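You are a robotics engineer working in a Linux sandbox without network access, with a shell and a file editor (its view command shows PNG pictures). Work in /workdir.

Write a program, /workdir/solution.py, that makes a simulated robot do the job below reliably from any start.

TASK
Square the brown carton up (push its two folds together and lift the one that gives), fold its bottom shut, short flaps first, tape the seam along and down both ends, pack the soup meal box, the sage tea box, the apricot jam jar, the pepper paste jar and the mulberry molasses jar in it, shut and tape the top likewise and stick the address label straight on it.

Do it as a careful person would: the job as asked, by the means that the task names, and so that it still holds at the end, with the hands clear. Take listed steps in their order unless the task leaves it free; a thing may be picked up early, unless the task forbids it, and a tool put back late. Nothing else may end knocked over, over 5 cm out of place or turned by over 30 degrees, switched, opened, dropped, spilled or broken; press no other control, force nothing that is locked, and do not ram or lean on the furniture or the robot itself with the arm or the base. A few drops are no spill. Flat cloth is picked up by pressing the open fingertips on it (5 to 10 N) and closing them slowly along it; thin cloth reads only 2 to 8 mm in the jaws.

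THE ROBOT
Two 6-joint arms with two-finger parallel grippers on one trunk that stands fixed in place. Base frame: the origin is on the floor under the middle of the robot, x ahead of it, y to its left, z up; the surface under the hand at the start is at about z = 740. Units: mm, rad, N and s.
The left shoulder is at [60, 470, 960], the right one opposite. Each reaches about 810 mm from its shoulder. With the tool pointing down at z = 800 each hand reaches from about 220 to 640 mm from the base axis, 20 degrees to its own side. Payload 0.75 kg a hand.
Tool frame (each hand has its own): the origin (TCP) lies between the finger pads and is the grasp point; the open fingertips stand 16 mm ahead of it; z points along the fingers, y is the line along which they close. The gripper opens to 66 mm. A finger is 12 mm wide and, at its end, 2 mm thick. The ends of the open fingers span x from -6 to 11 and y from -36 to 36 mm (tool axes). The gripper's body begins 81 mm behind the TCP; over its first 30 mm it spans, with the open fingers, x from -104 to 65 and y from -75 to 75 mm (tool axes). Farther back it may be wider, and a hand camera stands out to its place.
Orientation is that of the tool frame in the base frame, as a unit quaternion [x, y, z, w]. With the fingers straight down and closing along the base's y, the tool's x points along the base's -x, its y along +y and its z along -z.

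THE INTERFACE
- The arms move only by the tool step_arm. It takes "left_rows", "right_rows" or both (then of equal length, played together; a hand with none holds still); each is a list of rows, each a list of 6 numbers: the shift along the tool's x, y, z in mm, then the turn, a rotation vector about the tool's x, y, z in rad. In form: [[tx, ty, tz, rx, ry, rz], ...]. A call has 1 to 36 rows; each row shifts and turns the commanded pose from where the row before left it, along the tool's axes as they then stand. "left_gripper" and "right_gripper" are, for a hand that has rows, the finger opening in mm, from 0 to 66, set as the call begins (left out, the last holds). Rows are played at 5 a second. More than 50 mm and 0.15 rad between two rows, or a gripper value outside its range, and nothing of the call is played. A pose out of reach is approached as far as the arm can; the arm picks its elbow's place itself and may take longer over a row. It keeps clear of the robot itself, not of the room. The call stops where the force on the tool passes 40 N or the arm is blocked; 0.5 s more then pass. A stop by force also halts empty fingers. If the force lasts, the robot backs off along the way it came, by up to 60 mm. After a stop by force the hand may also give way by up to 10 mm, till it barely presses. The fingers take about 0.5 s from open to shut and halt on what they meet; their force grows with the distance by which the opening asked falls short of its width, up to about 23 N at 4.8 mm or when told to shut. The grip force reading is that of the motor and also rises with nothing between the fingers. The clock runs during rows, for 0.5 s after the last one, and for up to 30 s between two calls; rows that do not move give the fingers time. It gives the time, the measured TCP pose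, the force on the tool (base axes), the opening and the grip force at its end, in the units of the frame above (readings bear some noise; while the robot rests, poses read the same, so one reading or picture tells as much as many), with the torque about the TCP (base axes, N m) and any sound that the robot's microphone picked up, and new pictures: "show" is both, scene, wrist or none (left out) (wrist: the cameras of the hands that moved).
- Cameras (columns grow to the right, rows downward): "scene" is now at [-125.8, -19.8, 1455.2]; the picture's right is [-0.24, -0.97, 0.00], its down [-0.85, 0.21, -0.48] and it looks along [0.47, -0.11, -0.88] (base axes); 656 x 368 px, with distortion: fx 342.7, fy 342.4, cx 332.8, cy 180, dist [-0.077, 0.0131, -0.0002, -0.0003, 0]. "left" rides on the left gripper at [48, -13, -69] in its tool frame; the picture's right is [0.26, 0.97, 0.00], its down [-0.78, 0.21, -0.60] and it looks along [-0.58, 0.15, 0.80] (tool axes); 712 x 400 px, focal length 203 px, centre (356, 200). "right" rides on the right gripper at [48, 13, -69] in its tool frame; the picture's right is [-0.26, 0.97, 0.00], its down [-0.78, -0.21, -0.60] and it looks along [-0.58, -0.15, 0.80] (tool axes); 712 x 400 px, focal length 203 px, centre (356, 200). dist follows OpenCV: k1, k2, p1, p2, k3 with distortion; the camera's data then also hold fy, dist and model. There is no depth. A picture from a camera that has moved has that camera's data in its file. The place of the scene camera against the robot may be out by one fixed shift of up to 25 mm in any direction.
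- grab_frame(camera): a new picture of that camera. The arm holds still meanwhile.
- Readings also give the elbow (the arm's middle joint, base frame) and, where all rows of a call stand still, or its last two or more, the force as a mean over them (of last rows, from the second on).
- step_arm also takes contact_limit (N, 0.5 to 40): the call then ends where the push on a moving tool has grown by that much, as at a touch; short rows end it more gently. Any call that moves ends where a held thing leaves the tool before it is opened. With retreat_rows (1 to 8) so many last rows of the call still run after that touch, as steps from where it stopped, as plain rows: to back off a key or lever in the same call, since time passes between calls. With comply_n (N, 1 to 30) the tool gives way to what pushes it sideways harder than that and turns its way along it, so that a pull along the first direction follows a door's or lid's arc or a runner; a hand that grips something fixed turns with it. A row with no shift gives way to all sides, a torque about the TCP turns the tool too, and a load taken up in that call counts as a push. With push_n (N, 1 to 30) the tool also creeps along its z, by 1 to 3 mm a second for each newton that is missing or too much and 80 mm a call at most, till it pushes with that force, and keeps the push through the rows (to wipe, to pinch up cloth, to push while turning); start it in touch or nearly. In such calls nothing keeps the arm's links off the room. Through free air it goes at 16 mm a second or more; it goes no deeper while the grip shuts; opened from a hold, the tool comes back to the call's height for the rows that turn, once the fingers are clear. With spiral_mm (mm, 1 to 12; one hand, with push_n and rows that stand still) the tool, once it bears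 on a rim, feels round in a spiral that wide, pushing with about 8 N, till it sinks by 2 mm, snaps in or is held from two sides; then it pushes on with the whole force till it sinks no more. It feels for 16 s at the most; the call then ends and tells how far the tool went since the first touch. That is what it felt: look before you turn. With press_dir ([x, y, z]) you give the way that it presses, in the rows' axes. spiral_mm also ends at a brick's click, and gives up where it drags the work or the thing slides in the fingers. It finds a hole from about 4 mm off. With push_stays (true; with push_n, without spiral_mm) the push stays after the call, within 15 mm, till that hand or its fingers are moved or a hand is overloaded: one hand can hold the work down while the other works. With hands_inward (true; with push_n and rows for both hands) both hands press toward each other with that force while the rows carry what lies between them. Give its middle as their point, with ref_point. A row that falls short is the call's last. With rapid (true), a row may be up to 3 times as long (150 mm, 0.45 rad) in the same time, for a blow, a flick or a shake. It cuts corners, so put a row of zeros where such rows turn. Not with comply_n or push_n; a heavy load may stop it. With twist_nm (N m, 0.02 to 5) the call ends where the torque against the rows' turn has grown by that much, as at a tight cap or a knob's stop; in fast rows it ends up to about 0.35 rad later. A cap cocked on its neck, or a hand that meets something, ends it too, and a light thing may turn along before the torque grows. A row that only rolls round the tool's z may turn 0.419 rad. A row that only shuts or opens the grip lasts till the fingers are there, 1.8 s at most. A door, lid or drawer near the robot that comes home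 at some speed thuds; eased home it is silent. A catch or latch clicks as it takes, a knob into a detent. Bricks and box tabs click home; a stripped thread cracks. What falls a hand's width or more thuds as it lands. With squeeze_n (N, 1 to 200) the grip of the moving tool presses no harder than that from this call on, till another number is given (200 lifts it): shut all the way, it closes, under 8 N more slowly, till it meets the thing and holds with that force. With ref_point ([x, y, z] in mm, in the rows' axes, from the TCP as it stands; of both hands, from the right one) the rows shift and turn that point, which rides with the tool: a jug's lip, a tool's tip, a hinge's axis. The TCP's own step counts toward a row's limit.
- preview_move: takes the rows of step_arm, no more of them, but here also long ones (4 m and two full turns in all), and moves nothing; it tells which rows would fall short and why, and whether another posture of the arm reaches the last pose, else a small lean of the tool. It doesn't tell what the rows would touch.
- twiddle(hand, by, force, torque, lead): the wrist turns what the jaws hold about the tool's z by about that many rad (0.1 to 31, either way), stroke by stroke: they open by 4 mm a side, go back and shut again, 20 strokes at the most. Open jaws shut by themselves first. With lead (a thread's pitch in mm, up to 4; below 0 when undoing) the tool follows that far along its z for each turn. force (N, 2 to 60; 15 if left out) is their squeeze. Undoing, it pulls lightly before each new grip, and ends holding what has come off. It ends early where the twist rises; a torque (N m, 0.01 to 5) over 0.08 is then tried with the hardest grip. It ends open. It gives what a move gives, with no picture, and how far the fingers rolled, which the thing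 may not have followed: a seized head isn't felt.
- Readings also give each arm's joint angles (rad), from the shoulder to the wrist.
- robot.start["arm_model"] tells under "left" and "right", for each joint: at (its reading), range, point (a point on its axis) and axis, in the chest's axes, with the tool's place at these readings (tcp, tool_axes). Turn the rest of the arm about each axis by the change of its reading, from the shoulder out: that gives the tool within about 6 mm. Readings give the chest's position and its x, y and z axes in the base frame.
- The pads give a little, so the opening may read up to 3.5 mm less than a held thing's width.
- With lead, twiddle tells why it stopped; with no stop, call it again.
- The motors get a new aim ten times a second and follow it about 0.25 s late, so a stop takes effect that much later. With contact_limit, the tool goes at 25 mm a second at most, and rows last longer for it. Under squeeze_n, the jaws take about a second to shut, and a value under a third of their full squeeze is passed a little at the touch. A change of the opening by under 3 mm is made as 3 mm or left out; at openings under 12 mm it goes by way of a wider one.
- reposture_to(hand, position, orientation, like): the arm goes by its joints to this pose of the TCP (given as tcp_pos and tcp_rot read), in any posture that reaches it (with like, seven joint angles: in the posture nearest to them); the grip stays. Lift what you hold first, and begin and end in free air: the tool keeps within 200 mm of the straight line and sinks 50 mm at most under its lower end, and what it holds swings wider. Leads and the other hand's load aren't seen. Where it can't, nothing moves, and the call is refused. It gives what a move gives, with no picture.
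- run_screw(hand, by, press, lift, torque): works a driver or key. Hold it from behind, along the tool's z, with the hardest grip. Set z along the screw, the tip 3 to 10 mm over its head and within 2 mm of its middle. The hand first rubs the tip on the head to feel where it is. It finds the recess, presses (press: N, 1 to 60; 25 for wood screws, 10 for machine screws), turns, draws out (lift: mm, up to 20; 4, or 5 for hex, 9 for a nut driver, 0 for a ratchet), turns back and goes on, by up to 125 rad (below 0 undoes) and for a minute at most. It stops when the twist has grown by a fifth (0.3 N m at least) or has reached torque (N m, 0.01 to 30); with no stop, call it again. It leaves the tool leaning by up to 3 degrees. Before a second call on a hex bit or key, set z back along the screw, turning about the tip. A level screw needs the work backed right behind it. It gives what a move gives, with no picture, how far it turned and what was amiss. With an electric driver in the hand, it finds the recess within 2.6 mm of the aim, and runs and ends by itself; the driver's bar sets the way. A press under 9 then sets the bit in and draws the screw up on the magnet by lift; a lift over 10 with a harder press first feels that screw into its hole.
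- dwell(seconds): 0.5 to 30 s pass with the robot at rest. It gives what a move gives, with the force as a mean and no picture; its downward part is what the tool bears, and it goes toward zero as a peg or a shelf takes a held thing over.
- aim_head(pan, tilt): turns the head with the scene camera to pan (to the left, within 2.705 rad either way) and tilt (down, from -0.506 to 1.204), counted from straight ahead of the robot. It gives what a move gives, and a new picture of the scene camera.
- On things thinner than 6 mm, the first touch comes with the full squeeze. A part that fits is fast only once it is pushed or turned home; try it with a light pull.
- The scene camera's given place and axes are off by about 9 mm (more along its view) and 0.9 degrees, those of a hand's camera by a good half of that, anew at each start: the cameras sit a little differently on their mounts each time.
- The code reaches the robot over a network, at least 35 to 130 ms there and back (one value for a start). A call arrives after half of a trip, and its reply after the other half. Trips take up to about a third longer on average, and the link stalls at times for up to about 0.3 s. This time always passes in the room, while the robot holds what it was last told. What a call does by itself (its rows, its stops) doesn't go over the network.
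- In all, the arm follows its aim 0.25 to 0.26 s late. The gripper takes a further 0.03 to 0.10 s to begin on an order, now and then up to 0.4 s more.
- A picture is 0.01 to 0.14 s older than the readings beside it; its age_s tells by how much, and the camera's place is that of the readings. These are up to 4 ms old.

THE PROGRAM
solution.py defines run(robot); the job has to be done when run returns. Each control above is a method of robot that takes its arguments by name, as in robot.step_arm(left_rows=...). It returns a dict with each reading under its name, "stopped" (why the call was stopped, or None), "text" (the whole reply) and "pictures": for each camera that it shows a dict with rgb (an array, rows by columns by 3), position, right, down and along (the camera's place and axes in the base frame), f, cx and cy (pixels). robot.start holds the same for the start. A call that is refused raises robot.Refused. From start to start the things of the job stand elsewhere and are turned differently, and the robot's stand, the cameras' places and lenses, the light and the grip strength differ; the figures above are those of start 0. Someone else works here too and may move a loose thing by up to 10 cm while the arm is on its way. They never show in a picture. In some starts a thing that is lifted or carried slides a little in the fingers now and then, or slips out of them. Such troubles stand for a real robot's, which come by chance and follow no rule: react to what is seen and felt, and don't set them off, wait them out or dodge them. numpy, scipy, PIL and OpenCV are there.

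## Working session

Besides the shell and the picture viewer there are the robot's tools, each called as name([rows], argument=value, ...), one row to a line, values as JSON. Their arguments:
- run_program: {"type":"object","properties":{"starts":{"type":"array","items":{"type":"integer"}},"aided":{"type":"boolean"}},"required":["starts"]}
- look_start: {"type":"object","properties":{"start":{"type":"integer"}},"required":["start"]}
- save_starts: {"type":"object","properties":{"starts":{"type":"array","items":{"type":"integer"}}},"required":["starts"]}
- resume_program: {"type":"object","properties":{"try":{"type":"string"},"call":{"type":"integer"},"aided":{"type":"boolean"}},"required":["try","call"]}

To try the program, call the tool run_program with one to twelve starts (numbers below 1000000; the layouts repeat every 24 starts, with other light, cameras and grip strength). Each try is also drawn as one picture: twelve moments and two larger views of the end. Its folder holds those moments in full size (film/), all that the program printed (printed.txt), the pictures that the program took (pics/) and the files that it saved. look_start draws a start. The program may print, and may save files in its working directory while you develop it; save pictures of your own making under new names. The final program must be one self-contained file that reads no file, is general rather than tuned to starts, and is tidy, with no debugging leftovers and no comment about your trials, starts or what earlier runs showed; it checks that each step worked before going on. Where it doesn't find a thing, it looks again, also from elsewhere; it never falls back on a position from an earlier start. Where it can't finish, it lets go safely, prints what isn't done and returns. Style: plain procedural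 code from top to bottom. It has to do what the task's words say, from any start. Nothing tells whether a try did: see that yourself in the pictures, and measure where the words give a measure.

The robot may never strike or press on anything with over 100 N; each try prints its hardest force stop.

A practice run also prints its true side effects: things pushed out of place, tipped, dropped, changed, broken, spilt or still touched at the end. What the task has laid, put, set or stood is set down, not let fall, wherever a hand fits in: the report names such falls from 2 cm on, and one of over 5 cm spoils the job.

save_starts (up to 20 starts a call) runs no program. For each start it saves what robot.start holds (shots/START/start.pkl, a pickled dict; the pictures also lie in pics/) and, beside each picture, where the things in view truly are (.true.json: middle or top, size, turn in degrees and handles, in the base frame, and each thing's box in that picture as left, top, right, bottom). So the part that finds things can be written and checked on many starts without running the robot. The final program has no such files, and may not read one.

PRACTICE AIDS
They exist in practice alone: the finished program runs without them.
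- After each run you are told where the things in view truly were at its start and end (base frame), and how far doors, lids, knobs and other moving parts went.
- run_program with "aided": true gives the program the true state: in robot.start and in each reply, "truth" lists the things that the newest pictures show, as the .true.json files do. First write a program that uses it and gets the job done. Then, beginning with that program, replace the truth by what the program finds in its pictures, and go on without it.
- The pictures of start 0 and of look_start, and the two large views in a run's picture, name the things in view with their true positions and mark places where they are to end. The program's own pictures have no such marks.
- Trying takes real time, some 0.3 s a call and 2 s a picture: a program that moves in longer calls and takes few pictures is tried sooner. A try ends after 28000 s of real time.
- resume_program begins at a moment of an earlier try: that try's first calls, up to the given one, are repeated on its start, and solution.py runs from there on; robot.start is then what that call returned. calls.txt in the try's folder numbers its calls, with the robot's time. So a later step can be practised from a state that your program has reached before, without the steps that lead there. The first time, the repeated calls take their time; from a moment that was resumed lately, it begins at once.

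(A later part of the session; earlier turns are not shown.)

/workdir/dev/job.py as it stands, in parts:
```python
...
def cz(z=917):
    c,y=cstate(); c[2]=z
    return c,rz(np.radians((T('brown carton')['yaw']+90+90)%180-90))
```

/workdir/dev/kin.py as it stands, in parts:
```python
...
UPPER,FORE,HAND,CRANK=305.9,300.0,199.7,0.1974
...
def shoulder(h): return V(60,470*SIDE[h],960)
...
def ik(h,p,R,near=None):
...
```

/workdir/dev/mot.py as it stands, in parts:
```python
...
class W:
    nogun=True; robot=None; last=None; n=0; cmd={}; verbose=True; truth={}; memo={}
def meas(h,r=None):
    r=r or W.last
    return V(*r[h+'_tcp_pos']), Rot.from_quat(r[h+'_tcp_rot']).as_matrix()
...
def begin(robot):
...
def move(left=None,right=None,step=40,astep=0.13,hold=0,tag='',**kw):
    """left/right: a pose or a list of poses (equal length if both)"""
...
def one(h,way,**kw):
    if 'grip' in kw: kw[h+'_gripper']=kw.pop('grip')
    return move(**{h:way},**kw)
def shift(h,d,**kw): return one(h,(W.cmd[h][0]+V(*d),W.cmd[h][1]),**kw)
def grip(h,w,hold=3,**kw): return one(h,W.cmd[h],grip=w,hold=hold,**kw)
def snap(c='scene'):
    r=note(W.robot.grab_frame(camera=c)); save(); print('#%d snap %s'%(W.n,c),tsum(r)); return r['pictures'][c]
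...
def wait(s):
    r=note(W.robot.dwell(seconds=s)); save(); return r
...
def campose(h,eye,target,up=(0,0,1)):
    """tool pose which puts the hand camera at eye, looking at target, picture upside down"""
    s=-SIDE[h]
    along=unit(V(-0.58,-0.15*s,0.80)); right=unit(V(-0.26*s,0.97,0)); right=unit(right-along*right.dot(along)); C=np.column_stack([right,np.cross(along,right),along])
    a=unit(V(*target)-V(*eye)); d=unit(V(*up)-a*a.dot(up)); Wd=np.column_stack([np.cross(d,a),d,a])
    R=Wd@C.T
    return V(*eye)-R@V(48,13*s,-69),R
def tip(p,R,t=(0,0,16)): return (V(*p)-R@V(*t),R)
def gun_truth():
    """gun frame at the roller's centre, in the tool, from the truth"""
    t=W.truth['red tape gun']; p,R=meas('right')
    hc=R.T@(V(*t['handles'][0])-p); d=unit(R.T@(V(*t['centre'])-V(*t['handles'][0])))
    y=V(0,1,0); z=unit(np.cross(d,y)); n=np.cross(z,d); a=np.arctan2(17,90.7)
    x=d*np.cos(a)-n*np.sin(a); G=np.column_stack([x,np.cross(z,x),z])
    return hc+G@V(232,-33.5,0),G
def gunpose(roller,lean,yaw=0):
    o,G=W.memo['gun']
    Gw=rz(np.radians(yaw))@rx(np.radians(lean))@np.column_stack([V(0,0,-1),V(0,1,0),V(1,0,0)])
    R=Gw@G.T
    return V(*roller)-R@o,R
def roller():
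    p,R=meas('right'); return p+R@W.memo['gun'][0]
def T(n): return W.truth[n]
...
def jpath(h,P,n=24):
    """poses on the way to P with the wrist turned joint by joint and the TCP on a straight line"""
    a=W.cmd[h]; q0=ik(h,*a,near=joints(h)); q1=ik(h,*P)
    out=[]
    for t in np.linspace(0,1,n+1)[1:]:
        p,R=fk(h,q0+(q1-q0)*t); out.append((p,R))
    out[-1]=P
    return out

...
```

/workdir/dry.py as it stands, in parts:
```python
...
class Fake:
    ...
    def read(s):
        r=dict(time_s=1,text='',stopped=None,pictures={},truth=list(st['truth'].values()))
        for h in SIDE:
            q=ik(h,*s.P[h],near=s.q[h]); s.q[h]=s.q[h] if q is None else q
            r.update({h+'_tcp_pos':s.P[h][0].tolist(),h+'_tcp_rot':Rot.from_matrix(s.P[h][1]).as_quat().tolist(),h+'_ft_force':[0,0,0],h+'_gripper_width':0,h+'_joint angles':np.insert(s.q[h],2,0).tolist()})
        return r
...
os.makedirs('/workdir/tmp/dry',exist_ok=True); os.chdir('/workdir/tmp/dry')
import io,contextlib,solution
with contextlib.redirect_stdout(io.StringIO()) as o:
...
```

resume_program(try="010_start0", call=14, aided=true)

```text
start 0: the program ran to its end; ended at 46 s after 11 calls; force stops 0; side effects: pc gun is still touched; picture: runs/043_start0/film.png
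truly, at the start (base frame, mm): brown carton middle [395.0, -225.0, 742.0], turned -90.0 degrees; soup meal box middle [424.0, 32.0, 754.0], turned -46.0 degrees; brown carton inside top [350.0, -225.0, 818.0], turned -90.0 degrees; sage tea box middle [385.0, 181.0, 753.0], turned 118.0 degrees; apricot jam jar middle [268.0, 204.0, 770.0], turned 156.0 degrees; pepper paste jar middle [531.0, 94.0, 770.0], turned 77.0 degrees; mulberry molasses jar middle [290.0, 120.0, 770.0], turned -90.0 degrees; address label middle [520.0, -15.0, 815.0], turned -90.0 degrees; brown carton left bottom flap middle [310.0, -190.0, 748.0], turned to 0.0 degrees (shut 90.0, open 0.0); brown carton left wall middle [395.0, -190.0, 748.0], turned to 2.0 degrees (shut 90.0, open 0.0); brown carton front bottom flap middle [306.0, -225.0, 742.0], turned to 0.0 degrees (shut 90.0, open 0.0); brown carton left top flap middle [480.0, -190.0, 748.0], turned to 0.0 degrees (shut 90.0, open 0.0); brown carton front top flap middle [484.0, -225.0, 742.0], turned to 0.0 degrees (shut 90.0, open 0.0); label feeder middle [546.0, -15.0, 777.0], turned -90.0 degrees; brown carton back bottom flap middle [306.0, -375.0, 751.0], turned to 0.0 degrees (shut 90.0, open 0.0); brown carton back wall middle [395.0, -375.0, 751.0], turned to 178.0 degrees (shut 90.0, open 0.0)
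truly, at the end (base frame, mm): soup meal box middle [424.0, 32.0, 754.0], turned -46.0 degrees; brown carton inside top [350.0, -225.0, 818.0], turned -90.0 degrees; sage tea box middle [385.0, 181.0, 753.0], turned 118.0 degrees; apricot jam jar middle [268.0, 204.0, 770.0], turned 156.0 degrees; pepper paste jar middle [531.0, 94.0, 770.0], turned 77.0 degrees; mulberry molasses jar middle [290.0, 120.0, 770.0], turned -90.0 degrees; address label middle [520.0, -15.0, 815.0], turned -90.0 degrees; brown carton left bottom flap middle [310.0, -190.0, 748.0], turned to 0.0 degrees (shut 90.0, open 0.0); brown carton left wall middle [395.0, -190.0, 748.0], turned to 2.0 degrees (shut 90.0, open 0.0); brown carton front bottom flap middle [306.0, -225.0, 742.0], turned to 0.0 degrees (shut 90.0, open 0.0); red tape gun middle [399.0, -279.0, 919.0], turned -91.0 degrees; brown carton left top flap middle [480.0, -190.0, 748.0], turned to 0.0 degrees (shut 90.0, open 0.0); brown carton front top flap middle [484.0, -225.0, 742.0], turned to 0.0 degrees (shut 90.0, open 0.0); brown carton back bottom flap middle [306.0, -375.0, 751.0], turned to 0.0 degrees (shut 90.0, open 0.0); brown carton back wall middle [395.0, -375.0, 751.0], turned to 178.0 degrees (shut 90.0, open 0.0); brown carton back top flap middle [484.0, -375.0, 751.0], turned to 0.0 degrees (shut 90.0, open 0.0)
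truly, parts that move: brown carton left bottom flap turns from 90 (shut) to 0 (open) degrees: 0 at the start, 0 to 0 on the way, 0 at the end; brown carton left wall turns from 90 (shut) to 0 (open) degrees: 2 at the start, 2 to 2 on the way, 2 at the end; brown carton front bottom flap turns from 90 (shut) to 0 (open) degrees: 0 at the start, 0 to 0 on the way, 0 at the end; brown carton left top flap turns from 90 (shut) to 0 (open) degrees: 0 at the start, 0 to 0 on the way, 0 at the end; brown carton front top flap turns from 90 (shut) to 0 (open) degrees: 0 at the start, 0 to 0 on the way, 0 at the end; brown carton back bottom flap turns from 90 (shut) to 0 (open) degrees: 0 at the start, 0 to 0 on the way, 0 at the end; brown carton back wall turns from 90 (shut) to 0 (open) degrees: 178 at the start, 178 to 178 on the way, 178 at the end; brown carton back top flap turns from 90 (shut) to 0 (open) degrees: 0 at the start, 0 to 0 on the way, 0 at the end
/010_start0/st/0014.pkl
[-66.9 -35.5 239.8] [[-24.4  -0.4 -97. ]
 [ -1.5 100.    0. ]
 [ 97.    1.4 -24.4]]
#15  l [ 342 -160  847] e[ 4  4 -7] [1 1 1] F[-5 15  0] w66 r [ 393 -251 1046] e[-1 -9 -5] [-1  0  0] F[-7 -6 -7] w22 
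#16  r [ 395 -240 1018] e[ 1  2 17] [ 2 -2 -1] F[ 2  1 19] w22 C[395, -225, 742] y-90 t0 backwall=178 gun[403, -205, 911] y85 t89 leftwall=2
[ 408.8 -221.   767.7]
#17 snap left backwall=178 gun[403, -205, 911] y85 t89 leftwall=2
#18  r [ 394 -330 1011] e[ 1 12 10] [ 3 -1  0] F[ 5  4 13] w23 backwall=178 gun[403, -276, 915] y87 t89 leftwall=2
[ 405.2 -305.3  761.1]
#19 snap left backwall=178 gun[403, -276, 915] y87 t89 leftwall=2
#20  r [ 390 -372 1038] e[ -3   0 -14] [0 2 0] F[ 0  0 -7] w22 backwall=178 gun[396, -333, 932] y94 t91 leftwall=2
[ 387.3 -358.7  786.4]
#21 snap left backwall=178 gun[396, -333, 932] y94 t91 leftwall=2
#22  r [ 390 -245 1019] e[-3  0 -5] [1 1 0] F[-7 -6 -8] w22 backwall=178 gun[398, -261, 908] y-88 t89 leftwall=2
[ 394.4 -357.8  794. ]
#23 snap left backwall=178 gun[398, -261, 908] y-88 t89 leftwall=2
#24  r [ 393 -261 1030] e[ -1   4 -14] [-1  2  0] F[ 4  2 -6] w22 backwall=178 gun[399, -279, 919] y-91 t90 leftwall=2
[ 393.1 -378.2  807.4]
#25 snap left backwall=178 gun[399, -279, 919] y-91 t90 leftwall=2
['soup meal box', 'brown carton inside', 'sage tea box', 'apricot jam jar', 'pepper paste jar', 'mulberry molasses jar', 'address label', 'brown carton left bottom flap', 'brown carton left wall', 'brown carton front bottom flap', 'red tape gun', 'brown carton left top flap', 'brown carton front top flap', 'brown carton back bottom flap', 'brown carton back wall', 'brown carton back top flap']
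time_s: 45.5
left_tcp_pos: [340.5, -163.8, 843.7]
left_tcp_rot: [0.585, 0.727, -0.144, 0.33]
left_ft_force: [-0.7, 2.7, -0.8]
left_ft_torque: [0.0, 0.11, 0.07]
left_gripper_width: 65.9
left_finger_force: 0.0
left_joint angles: [1.169, 0.932, 0.0, 0.977, -0.113, 0.501, -0.108]
left_elbow: [168.1, 215.9, 1091.0]
right_tcp_pos: [392.7, -261.1, 1029.9]
right_tcp_rot: [0.016, 0.976, -0.17, -0.135]
right_ft_force: [4.1, 1.9, -6.2]
right_ft_torque: [0.2, -0.02, -0.04]
right_gripper_width: 22.0
right_finger_force: 23.1
right_joint angles: [0.616, 0.408, 0.0, 1.166, -0.12, 1.988, 0.625]
right_elbow: [201.9, -370.0, 1212.1]
right joints allow a turn about the tool's z of: [2.443, -3.665]
chest position: [-0.1, -0.1, 960.0]
chest axes: [[1.0, 0.0, -0.0001], [0.0, 1.0, 0.0], [0.0001, 0.0, 1.0]]
head pan, tilt: [-0.499, 0.848]
```

```bash
cd /workdir; ./m 043 3 0.75 017l 019l 021l 023l 025l 024s
```

```text
(no output)
```

View /workdir/tmp/m.png

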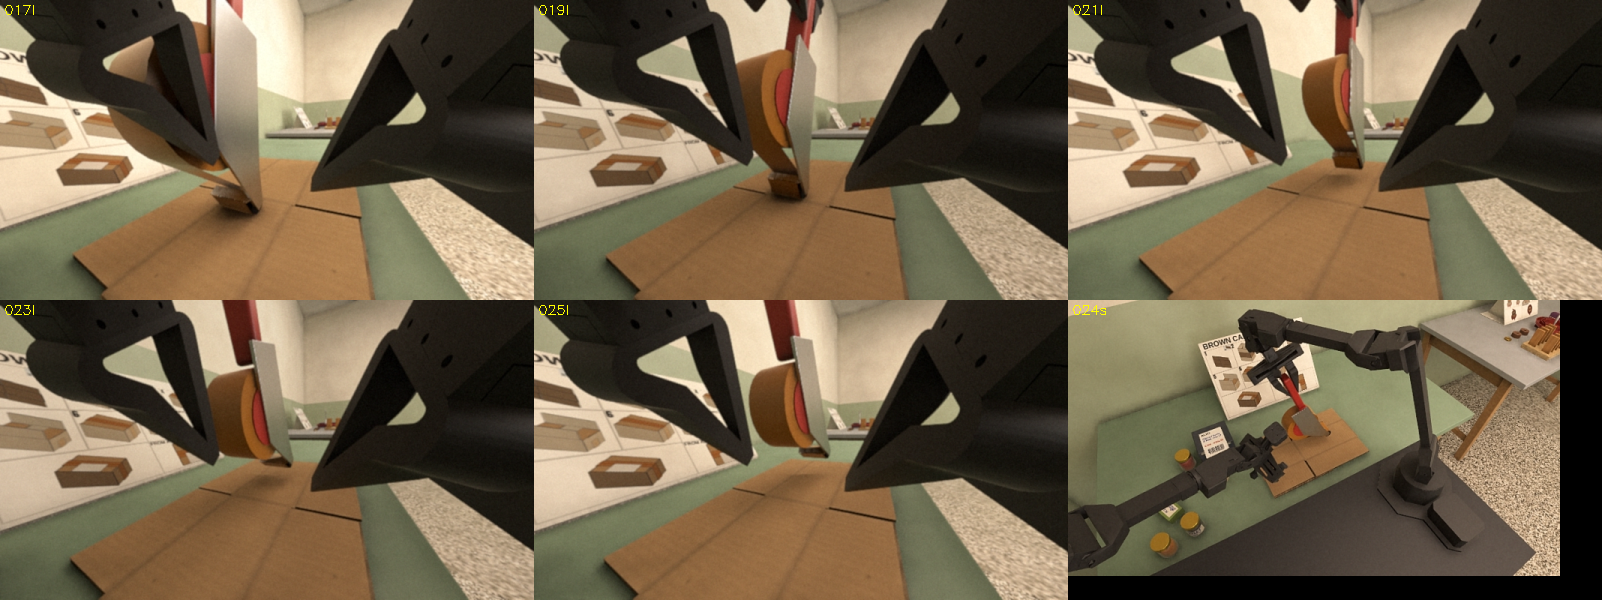

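```bash
cd /workdir; python3 - <<'E'
import cv2,numpy as np,glob
d=glob.glob('runs/043*')[0]
ims=[cv2.imread(d+'/im/%03dl.png'%n)[150:320,x:x+170] for n,x in((17,230),(19,260),(21,290),(23,290))]
im=np.hstack([cv2.resize(x,None,fx=2.3,fy=2.3,interpolation=cv2.INTER_CUBIC) for x in ims])
im=(255*(im/255.)**0.7).astype(np.uint8)
cv2.imwrite('tmp/m.png',im)
E
```

```text
(no output)
```

View /workdir/tmp/m.png

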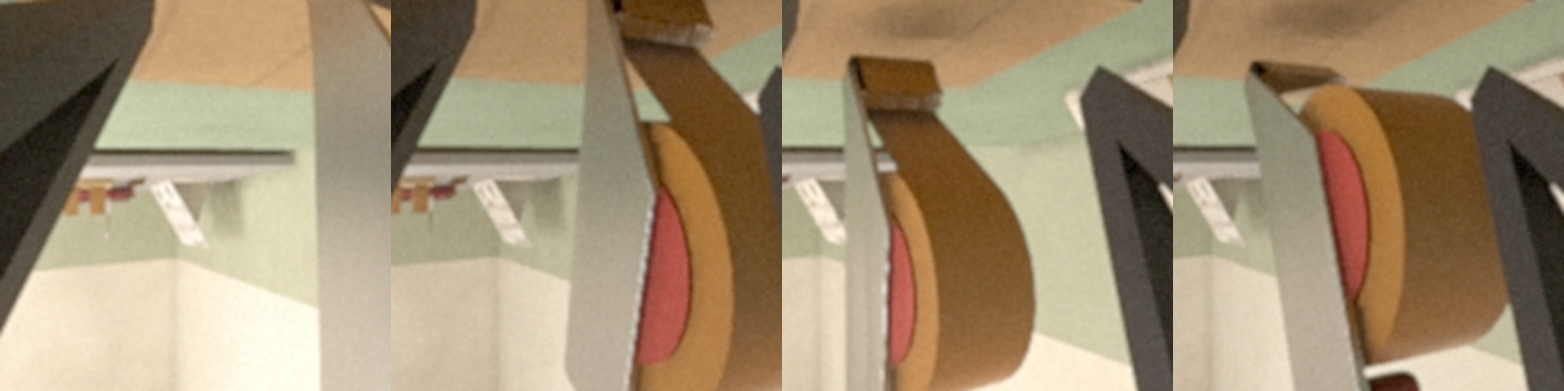

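```bash
cd /workdir; cat mont.py; python3 - <<'E'
import cv2,numpy as np,glob
d=glob.glob('runs/043*')[0]
ims=[cv2.imread(d+'/im/%03dl.png'%n)[::-1,::-1][170:320,x:x+150] for n,x in((17,240),(19,260),(21,290))]
im=np.hstack([cv2.resize(x,None,fx=3,fy=3,interpolation=cv2.INTER_CUBIC) for x in ims])
im=(255*(im/255.)**0.7).astype(np.uint8)
cv2.imwrite('tmp/m.png',im)
E
```

```text
import sys,cv2,numpy as np,glob,os
# usage: mont.py out cols scale files...   (files ending in ! are turned by 180 degrees)
out,cols,scale=sys.argv[1],int(sys.argv[2]),float(sys.argv[3])
ims=[]
for f in sys.argv[4:]:
    flip=f.endswith(('!','l.png','r.png')); f=f.rstrip('!')
    im=cv2.imread(f)
    if flip: im=im[::-1,::-1].copy()
    im=cv2.resize(im,None,fx=scale,fy=scale,interpolation=cv2.INTER_CUBIC if scale>1 else cv2.INTER_AREA)
    cv2.putText(im,os.path.basename(f)[:-4],(4,14),0,0.45,(0,255,255),1)
    ims.append(im)
H=max(i.shape[0] for i in ims);W=max(i.shape[1] for i in ims)
rows=(len(ims)+cols-1)//cols
g=np.zeros((rows*H,cols*W,3),np.uint8)
for k,im in enumerate(ims): g[k//cols*H:k//cols*H+im.shape[0],k%cols*W:k%cols*W+im.shape[1]]=im
cv2.imwrite(out,g)
```

View /workdir/tmp/m.png

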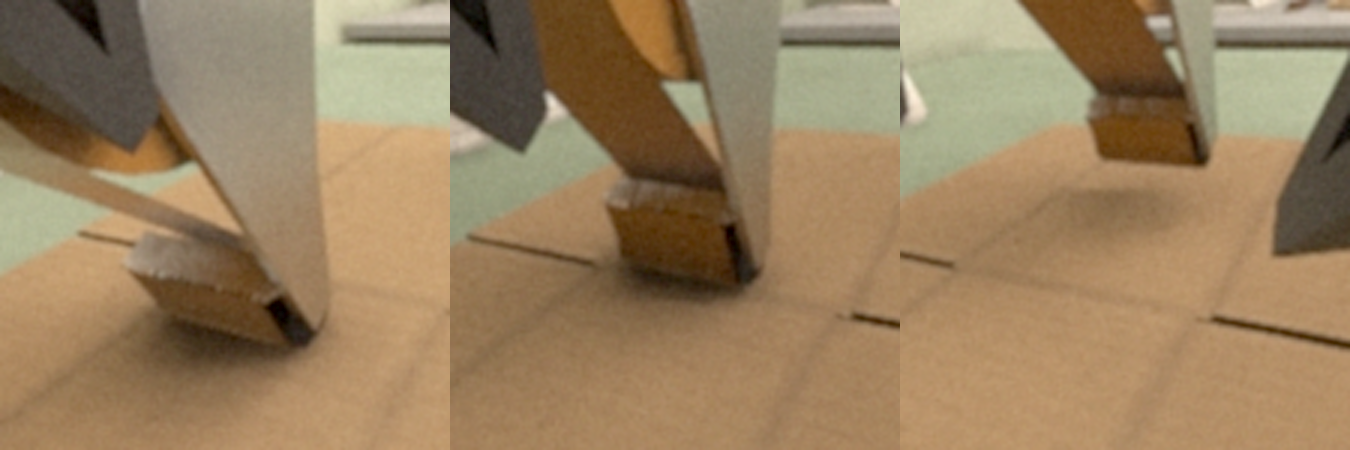

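```bash
cd /workdir; cat > solution.py <<'E'
import sys; sys.path.insert(0,'/workdir/dev')
from job import *
def run(robot):
    begin(robot); W.nogun=False
    W.memo['gun']=gun_truth()
    def at(y,z,lean,x=400,yaw=0): return gunpose(V(x,y,z),lean,yaw)
    move(left=campose('left',(300,-60,890),(400,-290,830)),right=at(-250,810,0))
    def stroke(a,b,lean,yaw=0,z=760):
        one('right',at(a[1],810,lean,a[0],yaw))
        one('right',at(a[1],z,lean,a[0],yaw),step=8,hold=4); print(roller()); snap('left')
        one('right',at(b[1],z,lean,b[0],yaw),step=6); print(roller())
        one('right',at(b[1],800,lean,b[0],yaw),step=8); snap('left')
    stroke((400,-300),(400,-400),-35)
    stroke((400,-200),(400,-300),40)
    stroke((440,-200),(340,-200),20,-90)
    stroke((310,-300),(310,-400),10)
    snap()
E
python3 dry.py 010 14
```

```text
  File "/workdir/solution.py", line 13, in run
  File "/workdir/solution.py", line 9, in stroke
RuntimeError: reach right -1.00 [[0.58, 0.36, 1.08, 0.14, 1.89, 0.61], [0.65, 0.46, 0.97, 0.05, 1.96, 0.68], [0.72, 0.57, 0.83, -0.03, 2.06, 0.74], [0.78, 0.72, 0.64, -0.11, 2.19, 0.77], None, None]
```

```bash
cd /workdir; sed -i 's/stroke((400,-300),(400,-400),-35)/stroke((400,-370),(400,-450),-33)/; s/stroke((440,-200),(340,-200),20,-90)/stroke((440,-235),(360,-235),20,-90)/' solution.py; python3 dry.py 010 14
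```

```text
dry run ok
```

resume_program(try="010_start0", call=14, aided=true)

```text
start 0: the program ran to its end; ended at 78 s after 26 calls; force stops 0; side effects: pc gun is still touched; picture: runs/044_start0/film.png
truly, at the start (base frame, mm): brown carton middle [395.0, -225.0, 742.0], turned -90.0 degrees; soup meal box middle [424.0, 32.0, 754.0], turned -46.0 degrees; brown carton inside top [350.0, -225.0, 818.0], turned -90.0 degrees; sage tea box middle [385.0, 181.0, 753.0], turned 118.0 degrees; apricot jam jar middle [268.0, 204.0, 770.0], turned 156.0 degrees; pepper paste jar middle [531.0, 94.0, 770.0], turned 77.0 degrees; mulberry molasses jar middle [290.0, 120.0, 770.0], turned -90.0 degrees; address label middle [520.0, -15.0, 815.0], turned -90.0 degrees; brown carton left bottom flap middle [310.0, -190.0, 748.0], turned to 0.0 degrees (shut 90.0, open 0.0); brown carton left wall middle [395.0, -190.0, 748.0], turned to 2.0 degrees (shut 90.0, open 0.0); brown carton front bottom flap middle [306.0, -225.0, 742.0], turned to 0.0 degrees (shut 90.0, open 0.0); brown carton left top flap middle [480.0, -190.0, 748.0], turned to 0.0 degrees (shut 90.0, open 0.0); brown carton front top flap middle [484.0, -225.0, 742.0], turned to 0.0 degrees (shut 90.0, open 0.0); label feeder middle [546.0, -15.0, 777.0], turned -90.0 degrees; brown carton back bottom flap middle [306.0, -375.0, 751.0], turned to 0.0 degrees (shut 90.0, open 0.0); brown carton back wall middle [395.0, -375.0, 751.0], turned to 178.0 degrees (shut 90.0, open 0.0)
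truly, at the end (base frame, mm): brown carton middle [395.0, -225.0, 742.0], turned -90.0 degrees; soup meal box middle [424.0, 32.0, 754.0], turned -46.0 degrees; brown carton inside top [350.0, -225.0, 818.0], turned -90.0 degrees; sage tea box middle [385.0, 181.0, 753.0], turned 118.0 degrees; apricot jam jar middle [268.0, 204.0, 770.0], turned 156.0 degrees; pepper paste jar middle [531.0, 94.0, 770.0], turned 77.0 degrees; mulberry molasses jar middle [290.0, 120.0, 770.0], turned -90.0 degrees; address label middle [520.0, -15.0, 815.0], turned -90.0 degrees; brown carton left bottom flap middle [310.0, -190.0, 748.0], turned to 0.0 degrees (shut 90.0, open 0.0); red tape gun middle [306.0, -371.0, 938.0], turned 95.0 degrees; brown carton left wall middle [395.0, -190.0, 748.0], turned to 2.0 degrees (shut 90.0, open 0.0); brown carton front bottom flap middle [306.0, -225.0, 742.0], turned to 0.1 degrees (shut 90.0, open 0.0); brown carton left top flap middle [480.0, -190.0, 748.0], turned to 0.3 degrees (shut 90.0, open 0.0); brown carton front top flap middle [484.0, -225.0, 742.0], turned to 0.0 degrees (shut 90.0, open 0.0); brown carton back bottom flap middle [306.0, -375.0, 751.0], turned to 0.4 degrees (shut 90.0, open 0.0); brown carton back wall middle [395.0, -375.0, 751.0], turned to 178.0 degrees (shut 90.0, open 0.0)
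truly, parts that move: brown carton left bottom flap turns from 90 (shut) to 0 (open) degrees: 0 at the start, 0 to 0 on the way, 0 at the end; brown carton left wall turns from 90 (shut) to 0 (open) degrees: 2 at the start, 2 to 2 on the way, 2 at the end; brown carton front bottom flap turns from 90 (shut) to 0 (open) degrees: 0 at the start, 0 to 0.1 on the way, 0.1 at the end; brown carton left top flap turns from 90 (shut) to 0 (open) degrees: 0 at the start, 0 to 0.3 on the way, 0.3 at the end; brown carton front top flap turns from 90 (shut) to 0 (open) degrees: 0 at the start, 0 to 0 on the way, 0 at the end; brown carton back bottom flap turns from 90 (shut) to 0 (open) degrees: 0 at the start, 0 to 0.5 on the way, 0.4 at the end; brown carton back wall turns from 90 (shut) to 0 (open) degrees: 178 at the start, 178 to 178 on the way, 178 at the end; brown carton back top flap turns from 90 (shut) to 0 (open) degrees: 0 at the start, 0 to 0 on the way, 0 at the end
resumed from /workdir/runs/010_start0/st/0014.pkl
#15  l [ 337 -134  867] e[ 4  1 -2] [1 0 1] F[-3  7  1] w66 r [ 392 -222 1055] e[-2 -3 -4] [0 1 0] F[-8 -5 -8] w22 
#16  r [ 392 -206  998] e[-2  2 -4] [1 1 0] F[-9 -8 -6] w22 
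#17  r [ 395 -207  956] e[1 1 5] [ 0 -1  0] F[1 1 3] w22 
[ 402.8 -368.   763.8]
#18 snap left C[395, -225, 746] y-90 t2 backwall=178 gun[400, -252, 853] y-91 t90 leftwall=2
#19  r [ 393 -283  944] e[-1  5 -8] [0 1 0] F[ 8  6 -3] w23 
[ 395.7 -445.4  752. ]
#20  r [ 391 -284  977] e[ -2   4 -15] [0 2 0] F[ 1  0 -8] w22 
#21 snap left C[395, -225, 742] y-90 t0 backwall=178 gun[394, -327, 872] y-93 t92 leftwall=2
#22  r [ 393 -336 1016] e[ 0  0 -5] [-1  0  0] F[ 5  0 -3] w23 
#23  r [ 392 -334  976] e[-2  2  4] [1 0 0] F[0 0 4] w22 
[ 398.1 -194.8  766.7]
#24 snap left C[395, -225, 742] y-90 t0 backwall=178 gun[398, -249, 902] y90 t90 leftwall=2
#25  r [ 390 -429  972] e[-3  7  0] [2 0 0] F[-5  3  1] w22 
[ 396.  -285.6  765.1]
#26  r [ 390 -434  998] e[ -4   1 -13] [1 2 0] F[ 1  0 -9] w22 
#27 snap left C[395, -225, 742] y-90 t0 backwall=178 gun[393, -349, 923] y93 t93 leftwall=2
#28  r [ 380 -230 1046] e[-5 -2 -9] [0 1 0] F[-4 -4 -7] w22 
#29  r [ 385 -226 1010] e[1 2 5] [ 1 -1  0] F[2 2 6] w22 
[ 443.5 -229.2  765.9]
#30 snap left C[395, -225, 742] y-90 t0 backwall=178 gun[441, -228, 914] y6 t93 leftwall=2
#31  r [ 308 -226 1009] e[4 2 4] [ 0 -1  0] F[3 4 3] w22 
[ 367.  -230.9  764.9]
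#32  r [ 302 -231 1033] e[ -2  -2 -13] [-1  1 -1] F[ 2  0 -8] w22 
#33 snap left C[395, -225, 742] y-90 t0 backwall=178 gun[355, -235, 934] y0 t91 leftwall=2
#34  r [ 299 -312 1058] e[-5  0 -3] [0 1 0] F[-5 -1 -8] w22 
#35  r [ 304 -309 1019] e[0 3 8] [ 1 -1  0] F[ 2  1 14] w22 
[ 313.  -292.1  768.5]
#36 snap left C[395, -225, 742] y-90 t0 backwall=178 gun[311, -269, 913] y87 t90 leftwall=2
#37  r [ 304 -405 1017] e[1 7 6] [ 2 -1  0] F[4 2 8] w22 
[ 314.5 -386.   766.6]
#38  r [ 301 -411 1044] e[-3  1 -7] [1 1 0] F[ 0  0 -8] w22 
#39 snap left C[395, -225, 742] y-90 t0 backwall=178 gun[306, -371, 938] y95 t91 leftwall=2
#40 snap scene C[395, -225, 742] y-90 t0 backwall=178 gun[306, -371, 938] y95 t91 leftwall=2
```

```bash
cd /workdir; ./m 044 3 0.75 018l 021l 024l 030l 039l 040s
```

```text
(no output)
```

View /workdir/tmp/m.png

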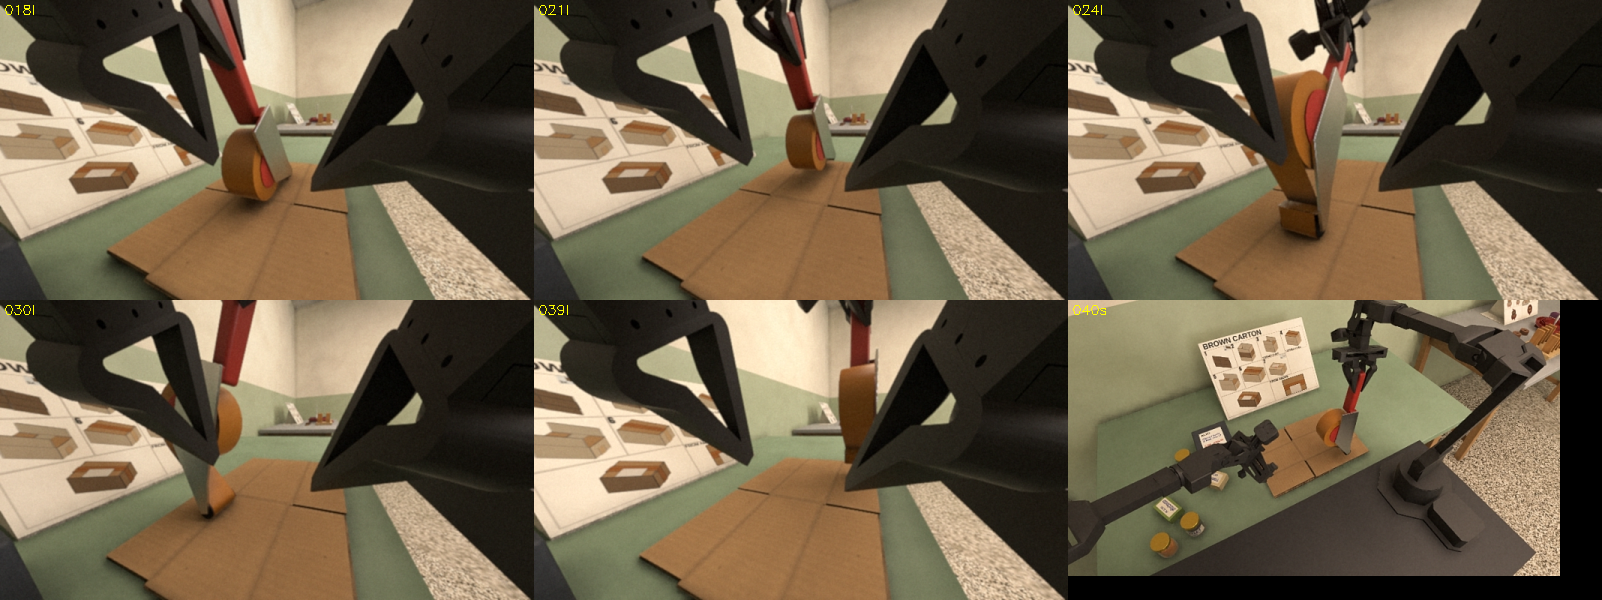

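```bash
cd /workdir; cat >> dev/job.py <<'E'
def takegun(p0=15,p1=35):
    t=T('red tape gun'); G=rz(np.radians(10)); p=V(*t['handles'][0])+G@V(8,0,0); R=ori(10,p0)
    one('right',jpath('right',(p+V(0,0,170),R)),grip=66)
    one('right',(p+V(0,0,30),R))
    e=meas('right')[0]-W.cmd['right'][0]; p=p-e*V(1,1,0)
    one('right',(p-V(0,0,3),R),step=10)
    grip('right',0,hold=5)
    L=235
    one('right',[(p+G@V(L*(1-np.cos(t)),0,L*np.sin(t)+2),ori(10,p0+(p1-p0)*t/(np.pi/2))) for t in np.radians(np.arange(5,96,5))],step=15)
    shift('right',[0,0,150],step=20)
def sidehold(c,Z,along,across,z,yaw=-20,pitch=55): return tip(c+Z@V(across,along,z),Z@ori(yaw,pitch))
E
cat > solution.py <<'E'
import sys; sys.path.insert(0,'/workdir/dev')
from job import *
def run(robot):
    begin(robot); W.nogun=False
    W.truth.setdefault('red tape gun',dict(name='red tape gun',centre=[414,-606,769],handles=[[325,-639,769]],yaw=10,tilt=0))
    shift('left',[20,70,0],step=6,show='scene')
    shift('left',[0,0,100],step=15,show='scene')
    c,Z=cz()
    one('left',jpath('left',sidehold(c,Z,-15,25,85)),grip=30,show='scene')
    one('left',sidehold(c,Z,-15,22,20),step=8,show='scene')
    one('left',sidehold(c,Z,-15,15,-12),step=8,show='both')
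    takegun()
    one('right',(V(380,-330,1230),ori(0,35)),step=25,astep=.06,show='both')
    W.memo['gun']=gun_truth(); print(W.memo['gun'][0],W.memo['gun'][1]*100); wait(0.5)
E
python3 dry.py 042 35
```

```text
  File "/workdir/solution.py", line 9, in run
TypeError: unsupported operand type(s) for -: 'NoneType' and 'float'
```

```bash
cd /workdir; sed -i 's/^import io,contextlib,solution/W.dry=True\nimport io,contextlib,solution/' dry.py; sed -i 's/nogun=True; robot/dry=False; nogun=True; robot/; s/^    out=\[\]\n    for t in np.linspace/XX/' dev/mot.py; python3 - <<'E'
s=open('/workdir/dev/mot.py').read()
s=s.replace("q1=ik(h,*P)\n","q1=ik(h,*P)\n    if q1 is None: raise RuntimeError('jpath: out of reach %s %.0f'%(P[0],np.linalg.norm(P[0]-P[1][:,2]*HAND-shoulder(h))))\n")
open('/workdir/dev/mot.py','w').write(s)
E
sed -i 's/^    c,Z=cz()$/    c,Z=cz(); c=c+V(20,70,0)*W.dry/' solution.py; python3 dry.py 042 35
```

```text
dry run ok
```

resume_program(try="042_start0", call=97, aided=true)

```text
start 0: the program crashed; ended at 250 s after 2 calls; force stops 0; side effects: none; picture: runs/045_start0/film.png
truly, at the start (base frame, mm): brown carton middle [395.0, -225.0, 742.0], turned -90.0 degrees; soup meal box middle [424.0, 32.0, 754.0], turned -46.0 degrees; brown carton inside top [350.0, -225.0, 818.0], turned -90.0 degrees; sage tea box middle [385.0, 181.0, 753.0], turned 118.0 degrees; apricot jam jar middle [268.0, 204.0, 770.0], turned 156.0 degrees; pepper paste jar middle [531.0, 94.0, 770.0], turned 77.0 degrees; mulberry molasses jar middle [290.0, 120.0, 770.0], turned -90.0 degrees; address label middle [520.0, -15.0, 815.0], turned -90.0 degrees; brown carton left bottom flap middle [310.0, -190.0, 748.0], turned to 0.0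 degrees (shut 90.0, open 0.0); brown carton left wall middle [395.0, -190.0, 748.0], turned to 2.0 degrees (shut 90.0, open 0.0); brown carton front bottom flap middle [306.0, -225.0, 742.0], turned to 0.0 degrees (shut 90.0, open 0.0); brown carton left top flap middle [480.0, -190.0, 748.0], turned to 0.0 degrees (shut 90.0, open 0.0); brown carton front top flap middle [484.0, -225.0, 742.0], turned to 0.0 degrees (shut 90.0, open 0.0); label feeder middle [546.0, -15.0, 777.0], turned -90.0 degrees; brown carton back bottom flap middle [306.0, -375.0, 751.0], turned to 0.0 degrees (shut 90.0, open 0.0); brown carton back wall middle [395.0, -375.0, 751.0], turned to 178.0 degrees (shut 90.0, open 0.0)
truly, at the end (base frame, mm): brown carton middle [251.0, -185.0, 866.0], turned -105.0 degrees; soup meal box middle [447.0, 15.0, 754.0], turned -43.0 degrees; brown carton inside top [325.0, -205.0, 911.0], turned -105.0 degrees; sage tea box middle [385.0, 181.0, 753.0], turned 118.0 degrees; apricot jam jar middle [268.0, 204.0, 770.0], turned 156.0 degrees; pepper paste jar middle [531.0, 94.0, 770.0], turned 77.0 degrees; mulberry molasses jar middle [291.0, 307.0, 770.0], turned -91.0 degrees; address label middle [520.0, -15.0, 815.0], turned -90.0 degrees; brown carton left bottom flap middle [342.0, -136.0, 914.0], turned to 88.6 degrees (shut 90.0, open 0.0); brown carton left wall middle [354.0, -99.0, 866.0], turned to 88.0 degrees (shut 90.0, open 0.0); brown carton back bottom flap middle [368.0, -222.0, 940.0], turned to 52.7 degrees (shut 90.0, open 0.0); brown carton right bottom flap middle [306.0, -279.0, 914.0], turned to 88.6 degrees (shut 90.0, open 0.0); brown carton front bottom flap middle [280.0, -193.0, 940.0], turned to 52.5 degrees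 (shut 90.0, open 0.0); brown carton back wall middle [398.0, -230.0, 866.0], turned to 92.0 degrees (shut 90.0, open 0.0); brown carton right wall middle [295.0, -315.0, 866.0], turned to 88.0 degrees (shut 90.0, open 0.0); brown carton left top flap middle [354.0, -99.0, 782.0], turned to -1.2 degrees (shut 90.0, open 0.0)
truly, parts that move: brown carton left bottom flap turns from 90 (shut) to 0 (open) degrees: 0 at the start, 0 to 90 on the way, 88.6 at the end; brown carton left wall turns from 90 (shut) to 0 (open) degrees: 2 at the start, 2 to 88.4 on the way, 88 at the end; brown carton front bottom flap turns from 90 (shut) to 0 (open) degrees: 0 at the start, 0 to 90.3 on the way, 52.5 at the end; brown carton left top flap turns from 90 (shut) to 0 (open) degrees: 0 at the start, -1.3 to 0 on the way, -1.2 at the end; brown carton front top flap turns from 90 (shut) to 0 (open) degrees: 0 at the start, 0 to 2.6 on the way, 1.1 at the end; brown carton back bottom flap turns from 90 (shut) to 0 (open) degrees: 0 at the start, 0 to 90.3 on the way, 52.7 at the end; brown carton back wall turns from 90 (shut) to 0 (open) degrees: 178 at the start, 91.6 to 178 on the way, 92 at the end; brown carton right bottom flap turns from 90 (shut) to 0 (open) degrees: 89.7 at the start, 88.4 to 90 on the way, 88.6 at the end
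resumed from /workdir/runs/042_start0/st/0035.pkl
#36  l [367 -66 940] e[ 5 -8 32] [-4 -1  1] F[ 4 -2 14] w56 C[258, -168, 881] y-105 t90 backB=82 backwall=92 frontB=90 leftB=90 leftT=-1 leftwall=87 rightB=90 rightwall=87
#37  l [363 -55 992] e[  1   3 -16] [1 1 0] F[ 0  1 -4] w56 C[251, -185, 866] y-105 t90 backB=52 backwall=92 frontB=52 leftB=88 leftT=-1 leftwall=88 rightB=88 rightwall=88
Traceback (most recent call last):
  File "solution.py", line 9, in run
    one('left',jpath('left',sidehold(c,Z,-15,25,85)),grip=30,show='scene')
               ~~~~~^^^^^^^^^^^^^^^^^^^^^^^^^^^^^^^^
  File "/workdir/dev/mot.py", line 153, in jpath
    if q1 is None: raise RuntimeError('jpath: out of reach %s %.0f'%(P[0],np.linalg.norm(P[0]-P[1][:,2]*HAND-shoulder(h))))
                   ^^^^^^^^^^^^^^^^^^^^^^^^^^^^^^^^^^^^^^^^^^^^^^^^^^^^^^^^^^^^^^^^^^^^^^^^^^^^^^^^^^^^^^^^^^^^^^^^^^^^^^^^
RuntimeError: jpath: out of reach [ 334.  -220.4 1011.2] 635
```

```bash
cd /workdir; cat > solution.py <<'E'
import sys; sys.path.insert(0,'/workdir/dev')
from job import *
def run(robot):
    begin(robot); W.nogun=False
    W.truth.setdefault('red tape gun',dict(name='red tape gun',centre=[414,-606,769],handles=[[325,-639,769]],yaw=10,tilt=0))
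    shift('left',[-30,120,30])
    c,Z=cz(); R=Z@ori(90,45)
    one('right',[tip(c+Z@V(0,-170,80),R),tip(c+Z@V(0,-140,-85),R)],grip=66)
    one('right',tip(c+Z@V(0,-114,-85)+V(10,72,0),R),step=8,show='scene')
    shift('right',Z@V(0,-40,0)); shift('right',[0,-30,200])
    c,Z=cz(); c=c+V(20,70,0)*W.dry
    one('left',jpath('left',sidehold(c,Z,-15,25,85)),grip=30,show='scene')
    one('left',sidehold(c,Z,-15,22,20),step=8,show='scene')
    one('left',sidehold(c,Z,-15,15,-12),step=8,show='both')
    takegun()
    one('right',(V(380,-330,1230),ori(0,35)),step=25,astep=.06,show='both')
    W.memo['gun']=gun_truth(); print(W.memo['gun'][0],W.memo['gun'][1]*100); wait(0.5)
E
python3 dry.py 045 37; tail -2 runs/045*/calls.txt
```

```text
dry run ok
98 248.0 s step_arm
99 250.0 s step_arm
```

resume_program(try="045_start0", call=99, aided=true)

```text
start 0: the program crashed; ended at 260 s after 5 calls; force stops 0; side effects: none; picture: runs/046_start0/film.png
truly, at the start (base frame, mm): brown carton middle [395.0, -225.0, 742.0], turned -90.0 degrees; soup meal box middle [424.0, 32.0, 754.0], turned -46.0 degrees; brown carton inside top [350.0, -225.0, 818.0], turned -90.0 degrees; sage tea box middle [385.0, 181.0, 753.0], turned 118.0 degrees; apricot jam jar middle [268.0, 204.0, 770.0], turned 156.0 degrees; pepper paste jar middle [531.0, 94.0, 770.0], turned 77.0 degrees; mulberry molasses jar middle [290.0, 120.0, 770.0], turned -90.0 degrees; address label middle [520.0, -15.0, 815.0], turned -90.0 degrees; brown carton left bottom flap middle [310.0, -190.0, 748.0], turned to 0.0 degrees (shut 90.0, open 0.0); brown carton left wall middle [395.0, -190.0, 748.0], turned to 2.0 degrees (shut 90.0, open 0.0); brown carton front bottom flap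 middle [306.0, -225.0, 742.0], turned to 0.0 degrees (shut 90.0, open 0.0); brown carton left top flap middle [480.0, -190.0, 748.0], turned to 0.0 degrees (shut 90.0, open 0.0); brown carton front top flap middle [484.0, -225.0, 742.0], turned to 0.0 degrees (shut 90.0, open 0.0); label feeder middle [546.0, -15.0, 777.0], turned -90.0 degrees; brown carton back bottom flap middle [306.0, -375.0, 751.0], turned to 0.0 degrees (shut 90.0, open 0.0); brown carton back wall middle [395.0, -375.0, 751.0], turned to 178.0 degrees (shut 90.0, open 0.0)
truly, at the end (base frame, mm): brown carton middle [268.0, -124.0, 866.0], turned -106.0 degrees; soup meal box middle [447.0, 15.0, 754.0], turned -43.0 degrees; brown carton inside top [341.0, -145.0, 911.0], turned -106.0 degrees; sage tea box middle [385.0, 181.0, 753.0], turned 118.0 degrees; apricot jam jar middle [268.0, 204.0, 770.0], turned 156.0 degrees; pepper paste jar middle [531.0, 94.0, 770.0], turned 77.0 degrees; mulberry molasses jar middle [291.0, 307.0, 770.0], turned -91.0 degrees; address label middle [520.0, -15.0, 815.0], turned -90.0 degrees; brown carton right bottom flap middle [321.0, -216.0, 915.0], turned to 87.1 degrees (shut 90.0, open 0.0); brown carton left bottom flap middle [362.0, -74.0, 915.0], turned to 87.1 degrees (shut 90.0, open 0.0); brown carton right wall middle [311.0, -253.0, 866.0], turned to 89.9 degrees (shut 90.0, open 0.0); brown carton left wall middle [372.0, -37.0, 866.0], turned to 89.9 degrees (shut 90.0, open 0.0); brown carton front bottom flap middle [296.0, -132.0, 941.0], turned to 51.6 degrees (shut 90.0, open 0.0); brown carton back bottom flap middle [387.0, -158.0, 941.0], turned to 51.5 degrees (shut 90.0, open 0.0); brown carton back wall middle [415.0,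 -166.0, 866.0], turned to 90.1 degrees (shut 90.0, open 0.0); brown carton right top flap middle [311.0, -252.0, 782.0], turned to 0.7 degrees (shut 90.0, open 0.0)
truly, parts that move: brown carton left bottom flap turns from 90 (shut) to 0 (open) degrees: 0 at the start, 0 to 90 on the way, 87.1 at the end; brown carton left wall turns from 90 (shut) to 0 (open) degrees: 2 at the start, 2 to 89.9 on the way, 89.9 at the end; brown carton front bottom flap turns from 90 (shut) to 0 (open) degrees: 0 at the start, 0 to 90.3 on the way, 51.6 at the end; brown carton left top flap turns from 90 (shut) to 0 (open) degrees: 0 at the start, -1.2 to 0 on the way, -1.2 at the end; brown carton front top flap turns from 90 (shut) to 0 (open) degrees: 0 at the start, 0 to 1.4 on the way, 1.4 at the end; brown carton back bottom flap turns from 90 (shut) to 0 (open) degrees: 0 at the start, 0 to 85.5 on the way, 51.5 at the end; brown carton back wall turns from 90 (shut) to 0 (open) degrees: 178 at the start, 90.1 to 178 on the way, 90.1 at the end; brown carton right bottom flap turns from 90 (shut) to 0 (open) degrees: 89.7 at the start, 87.1 to 90 on the way, 87.1 at the end
resumed from /workdir/runs/045_start0/st/0037.pkl
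#38  l [ 334   61 1033] e[ 2 -1 -5] [0 0 0] F[ 7 -5  0] w56 
#39  r [ 290 -355  848] e[ 4 -2  5] [ 0 -1  0] F[ 2 -2  3] w66 
#40  r [ 300 -262  844] e[-2 -5  0] [-1  0  0] F[-3 -3  2] w66 C[268, -124, 866] y-106 t90 backB=51 backwall=90 frontB=51 frontT=1 rightB=87 rightwall=89
#41  r [ 296 -297  842] e[ 4 -2 -1] [0 0 0] F[ 4  2 -4] w66 
#42  r [ 286 -324 1037] e[-5  1 -7] [0 0 1] F[ 0  1 -3] w66 
Traceback (most recent call last):
  File "solution.py", line 12, in run
    one('left',jpath('left',sidehold(c,Z,-15,25,85)),grip=30,show='scene')
               ~~~~~^^^^^^^^^^^^^^^^^^^^^^^^^^^^^^^^
  File "/workdir/dev/mot.py", line 153, in jpath
    if q1 is None: raise RuntimeError('jpath: out of reach %s %.0f'%(P[0],np.linalg.norm(P[0]-P[1][:,2]*HAND-shoulder(h))))
                   ^^^^^^^^^^^^^^^^^^^^^^^^^^^^^^^^^^^^^^^^^^^^^^^^^^^^^^^^^^^^^^^^^^^^^^^^^^^^^^^^^^^^^^^^^^^^^^^^^^^^^^^^
RuntimeError: jpath: out of reach [ 341.8 -189.6 1011.2] 606
```

```bash
cd /workdir; cat > solution.py <<'E'
import sys; sys.path.insert(0,'/workdir/dev')
from job import *
def run(robot):
    begin(robot); W.nogun=False
    c,Z=cz()
    one('left',jpath('left',sidehold(c,Z,0,25,80,-28)),grip=30,show='scene')
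    one('left',sidehold(c,Z,0,22,20,-28),step=8,show='scene')
    one('left',sidehold(c,Z,0,15,-12,-28),step=8,show='both')
    takegun()
    one('right',(V(380,-330,1230),ori(0,35)),step=25,astep=.06,show='both')
    W.memo['gun']=gun_truth(); print(W.memo['gun'][0],W.memo['gun'][1]*100); wait(0.5)
E
python3 dry.py 046 42; tail -1 runs/046*/calls.txt
```

```text
dry run ok
104 259.6 s step_arm
```

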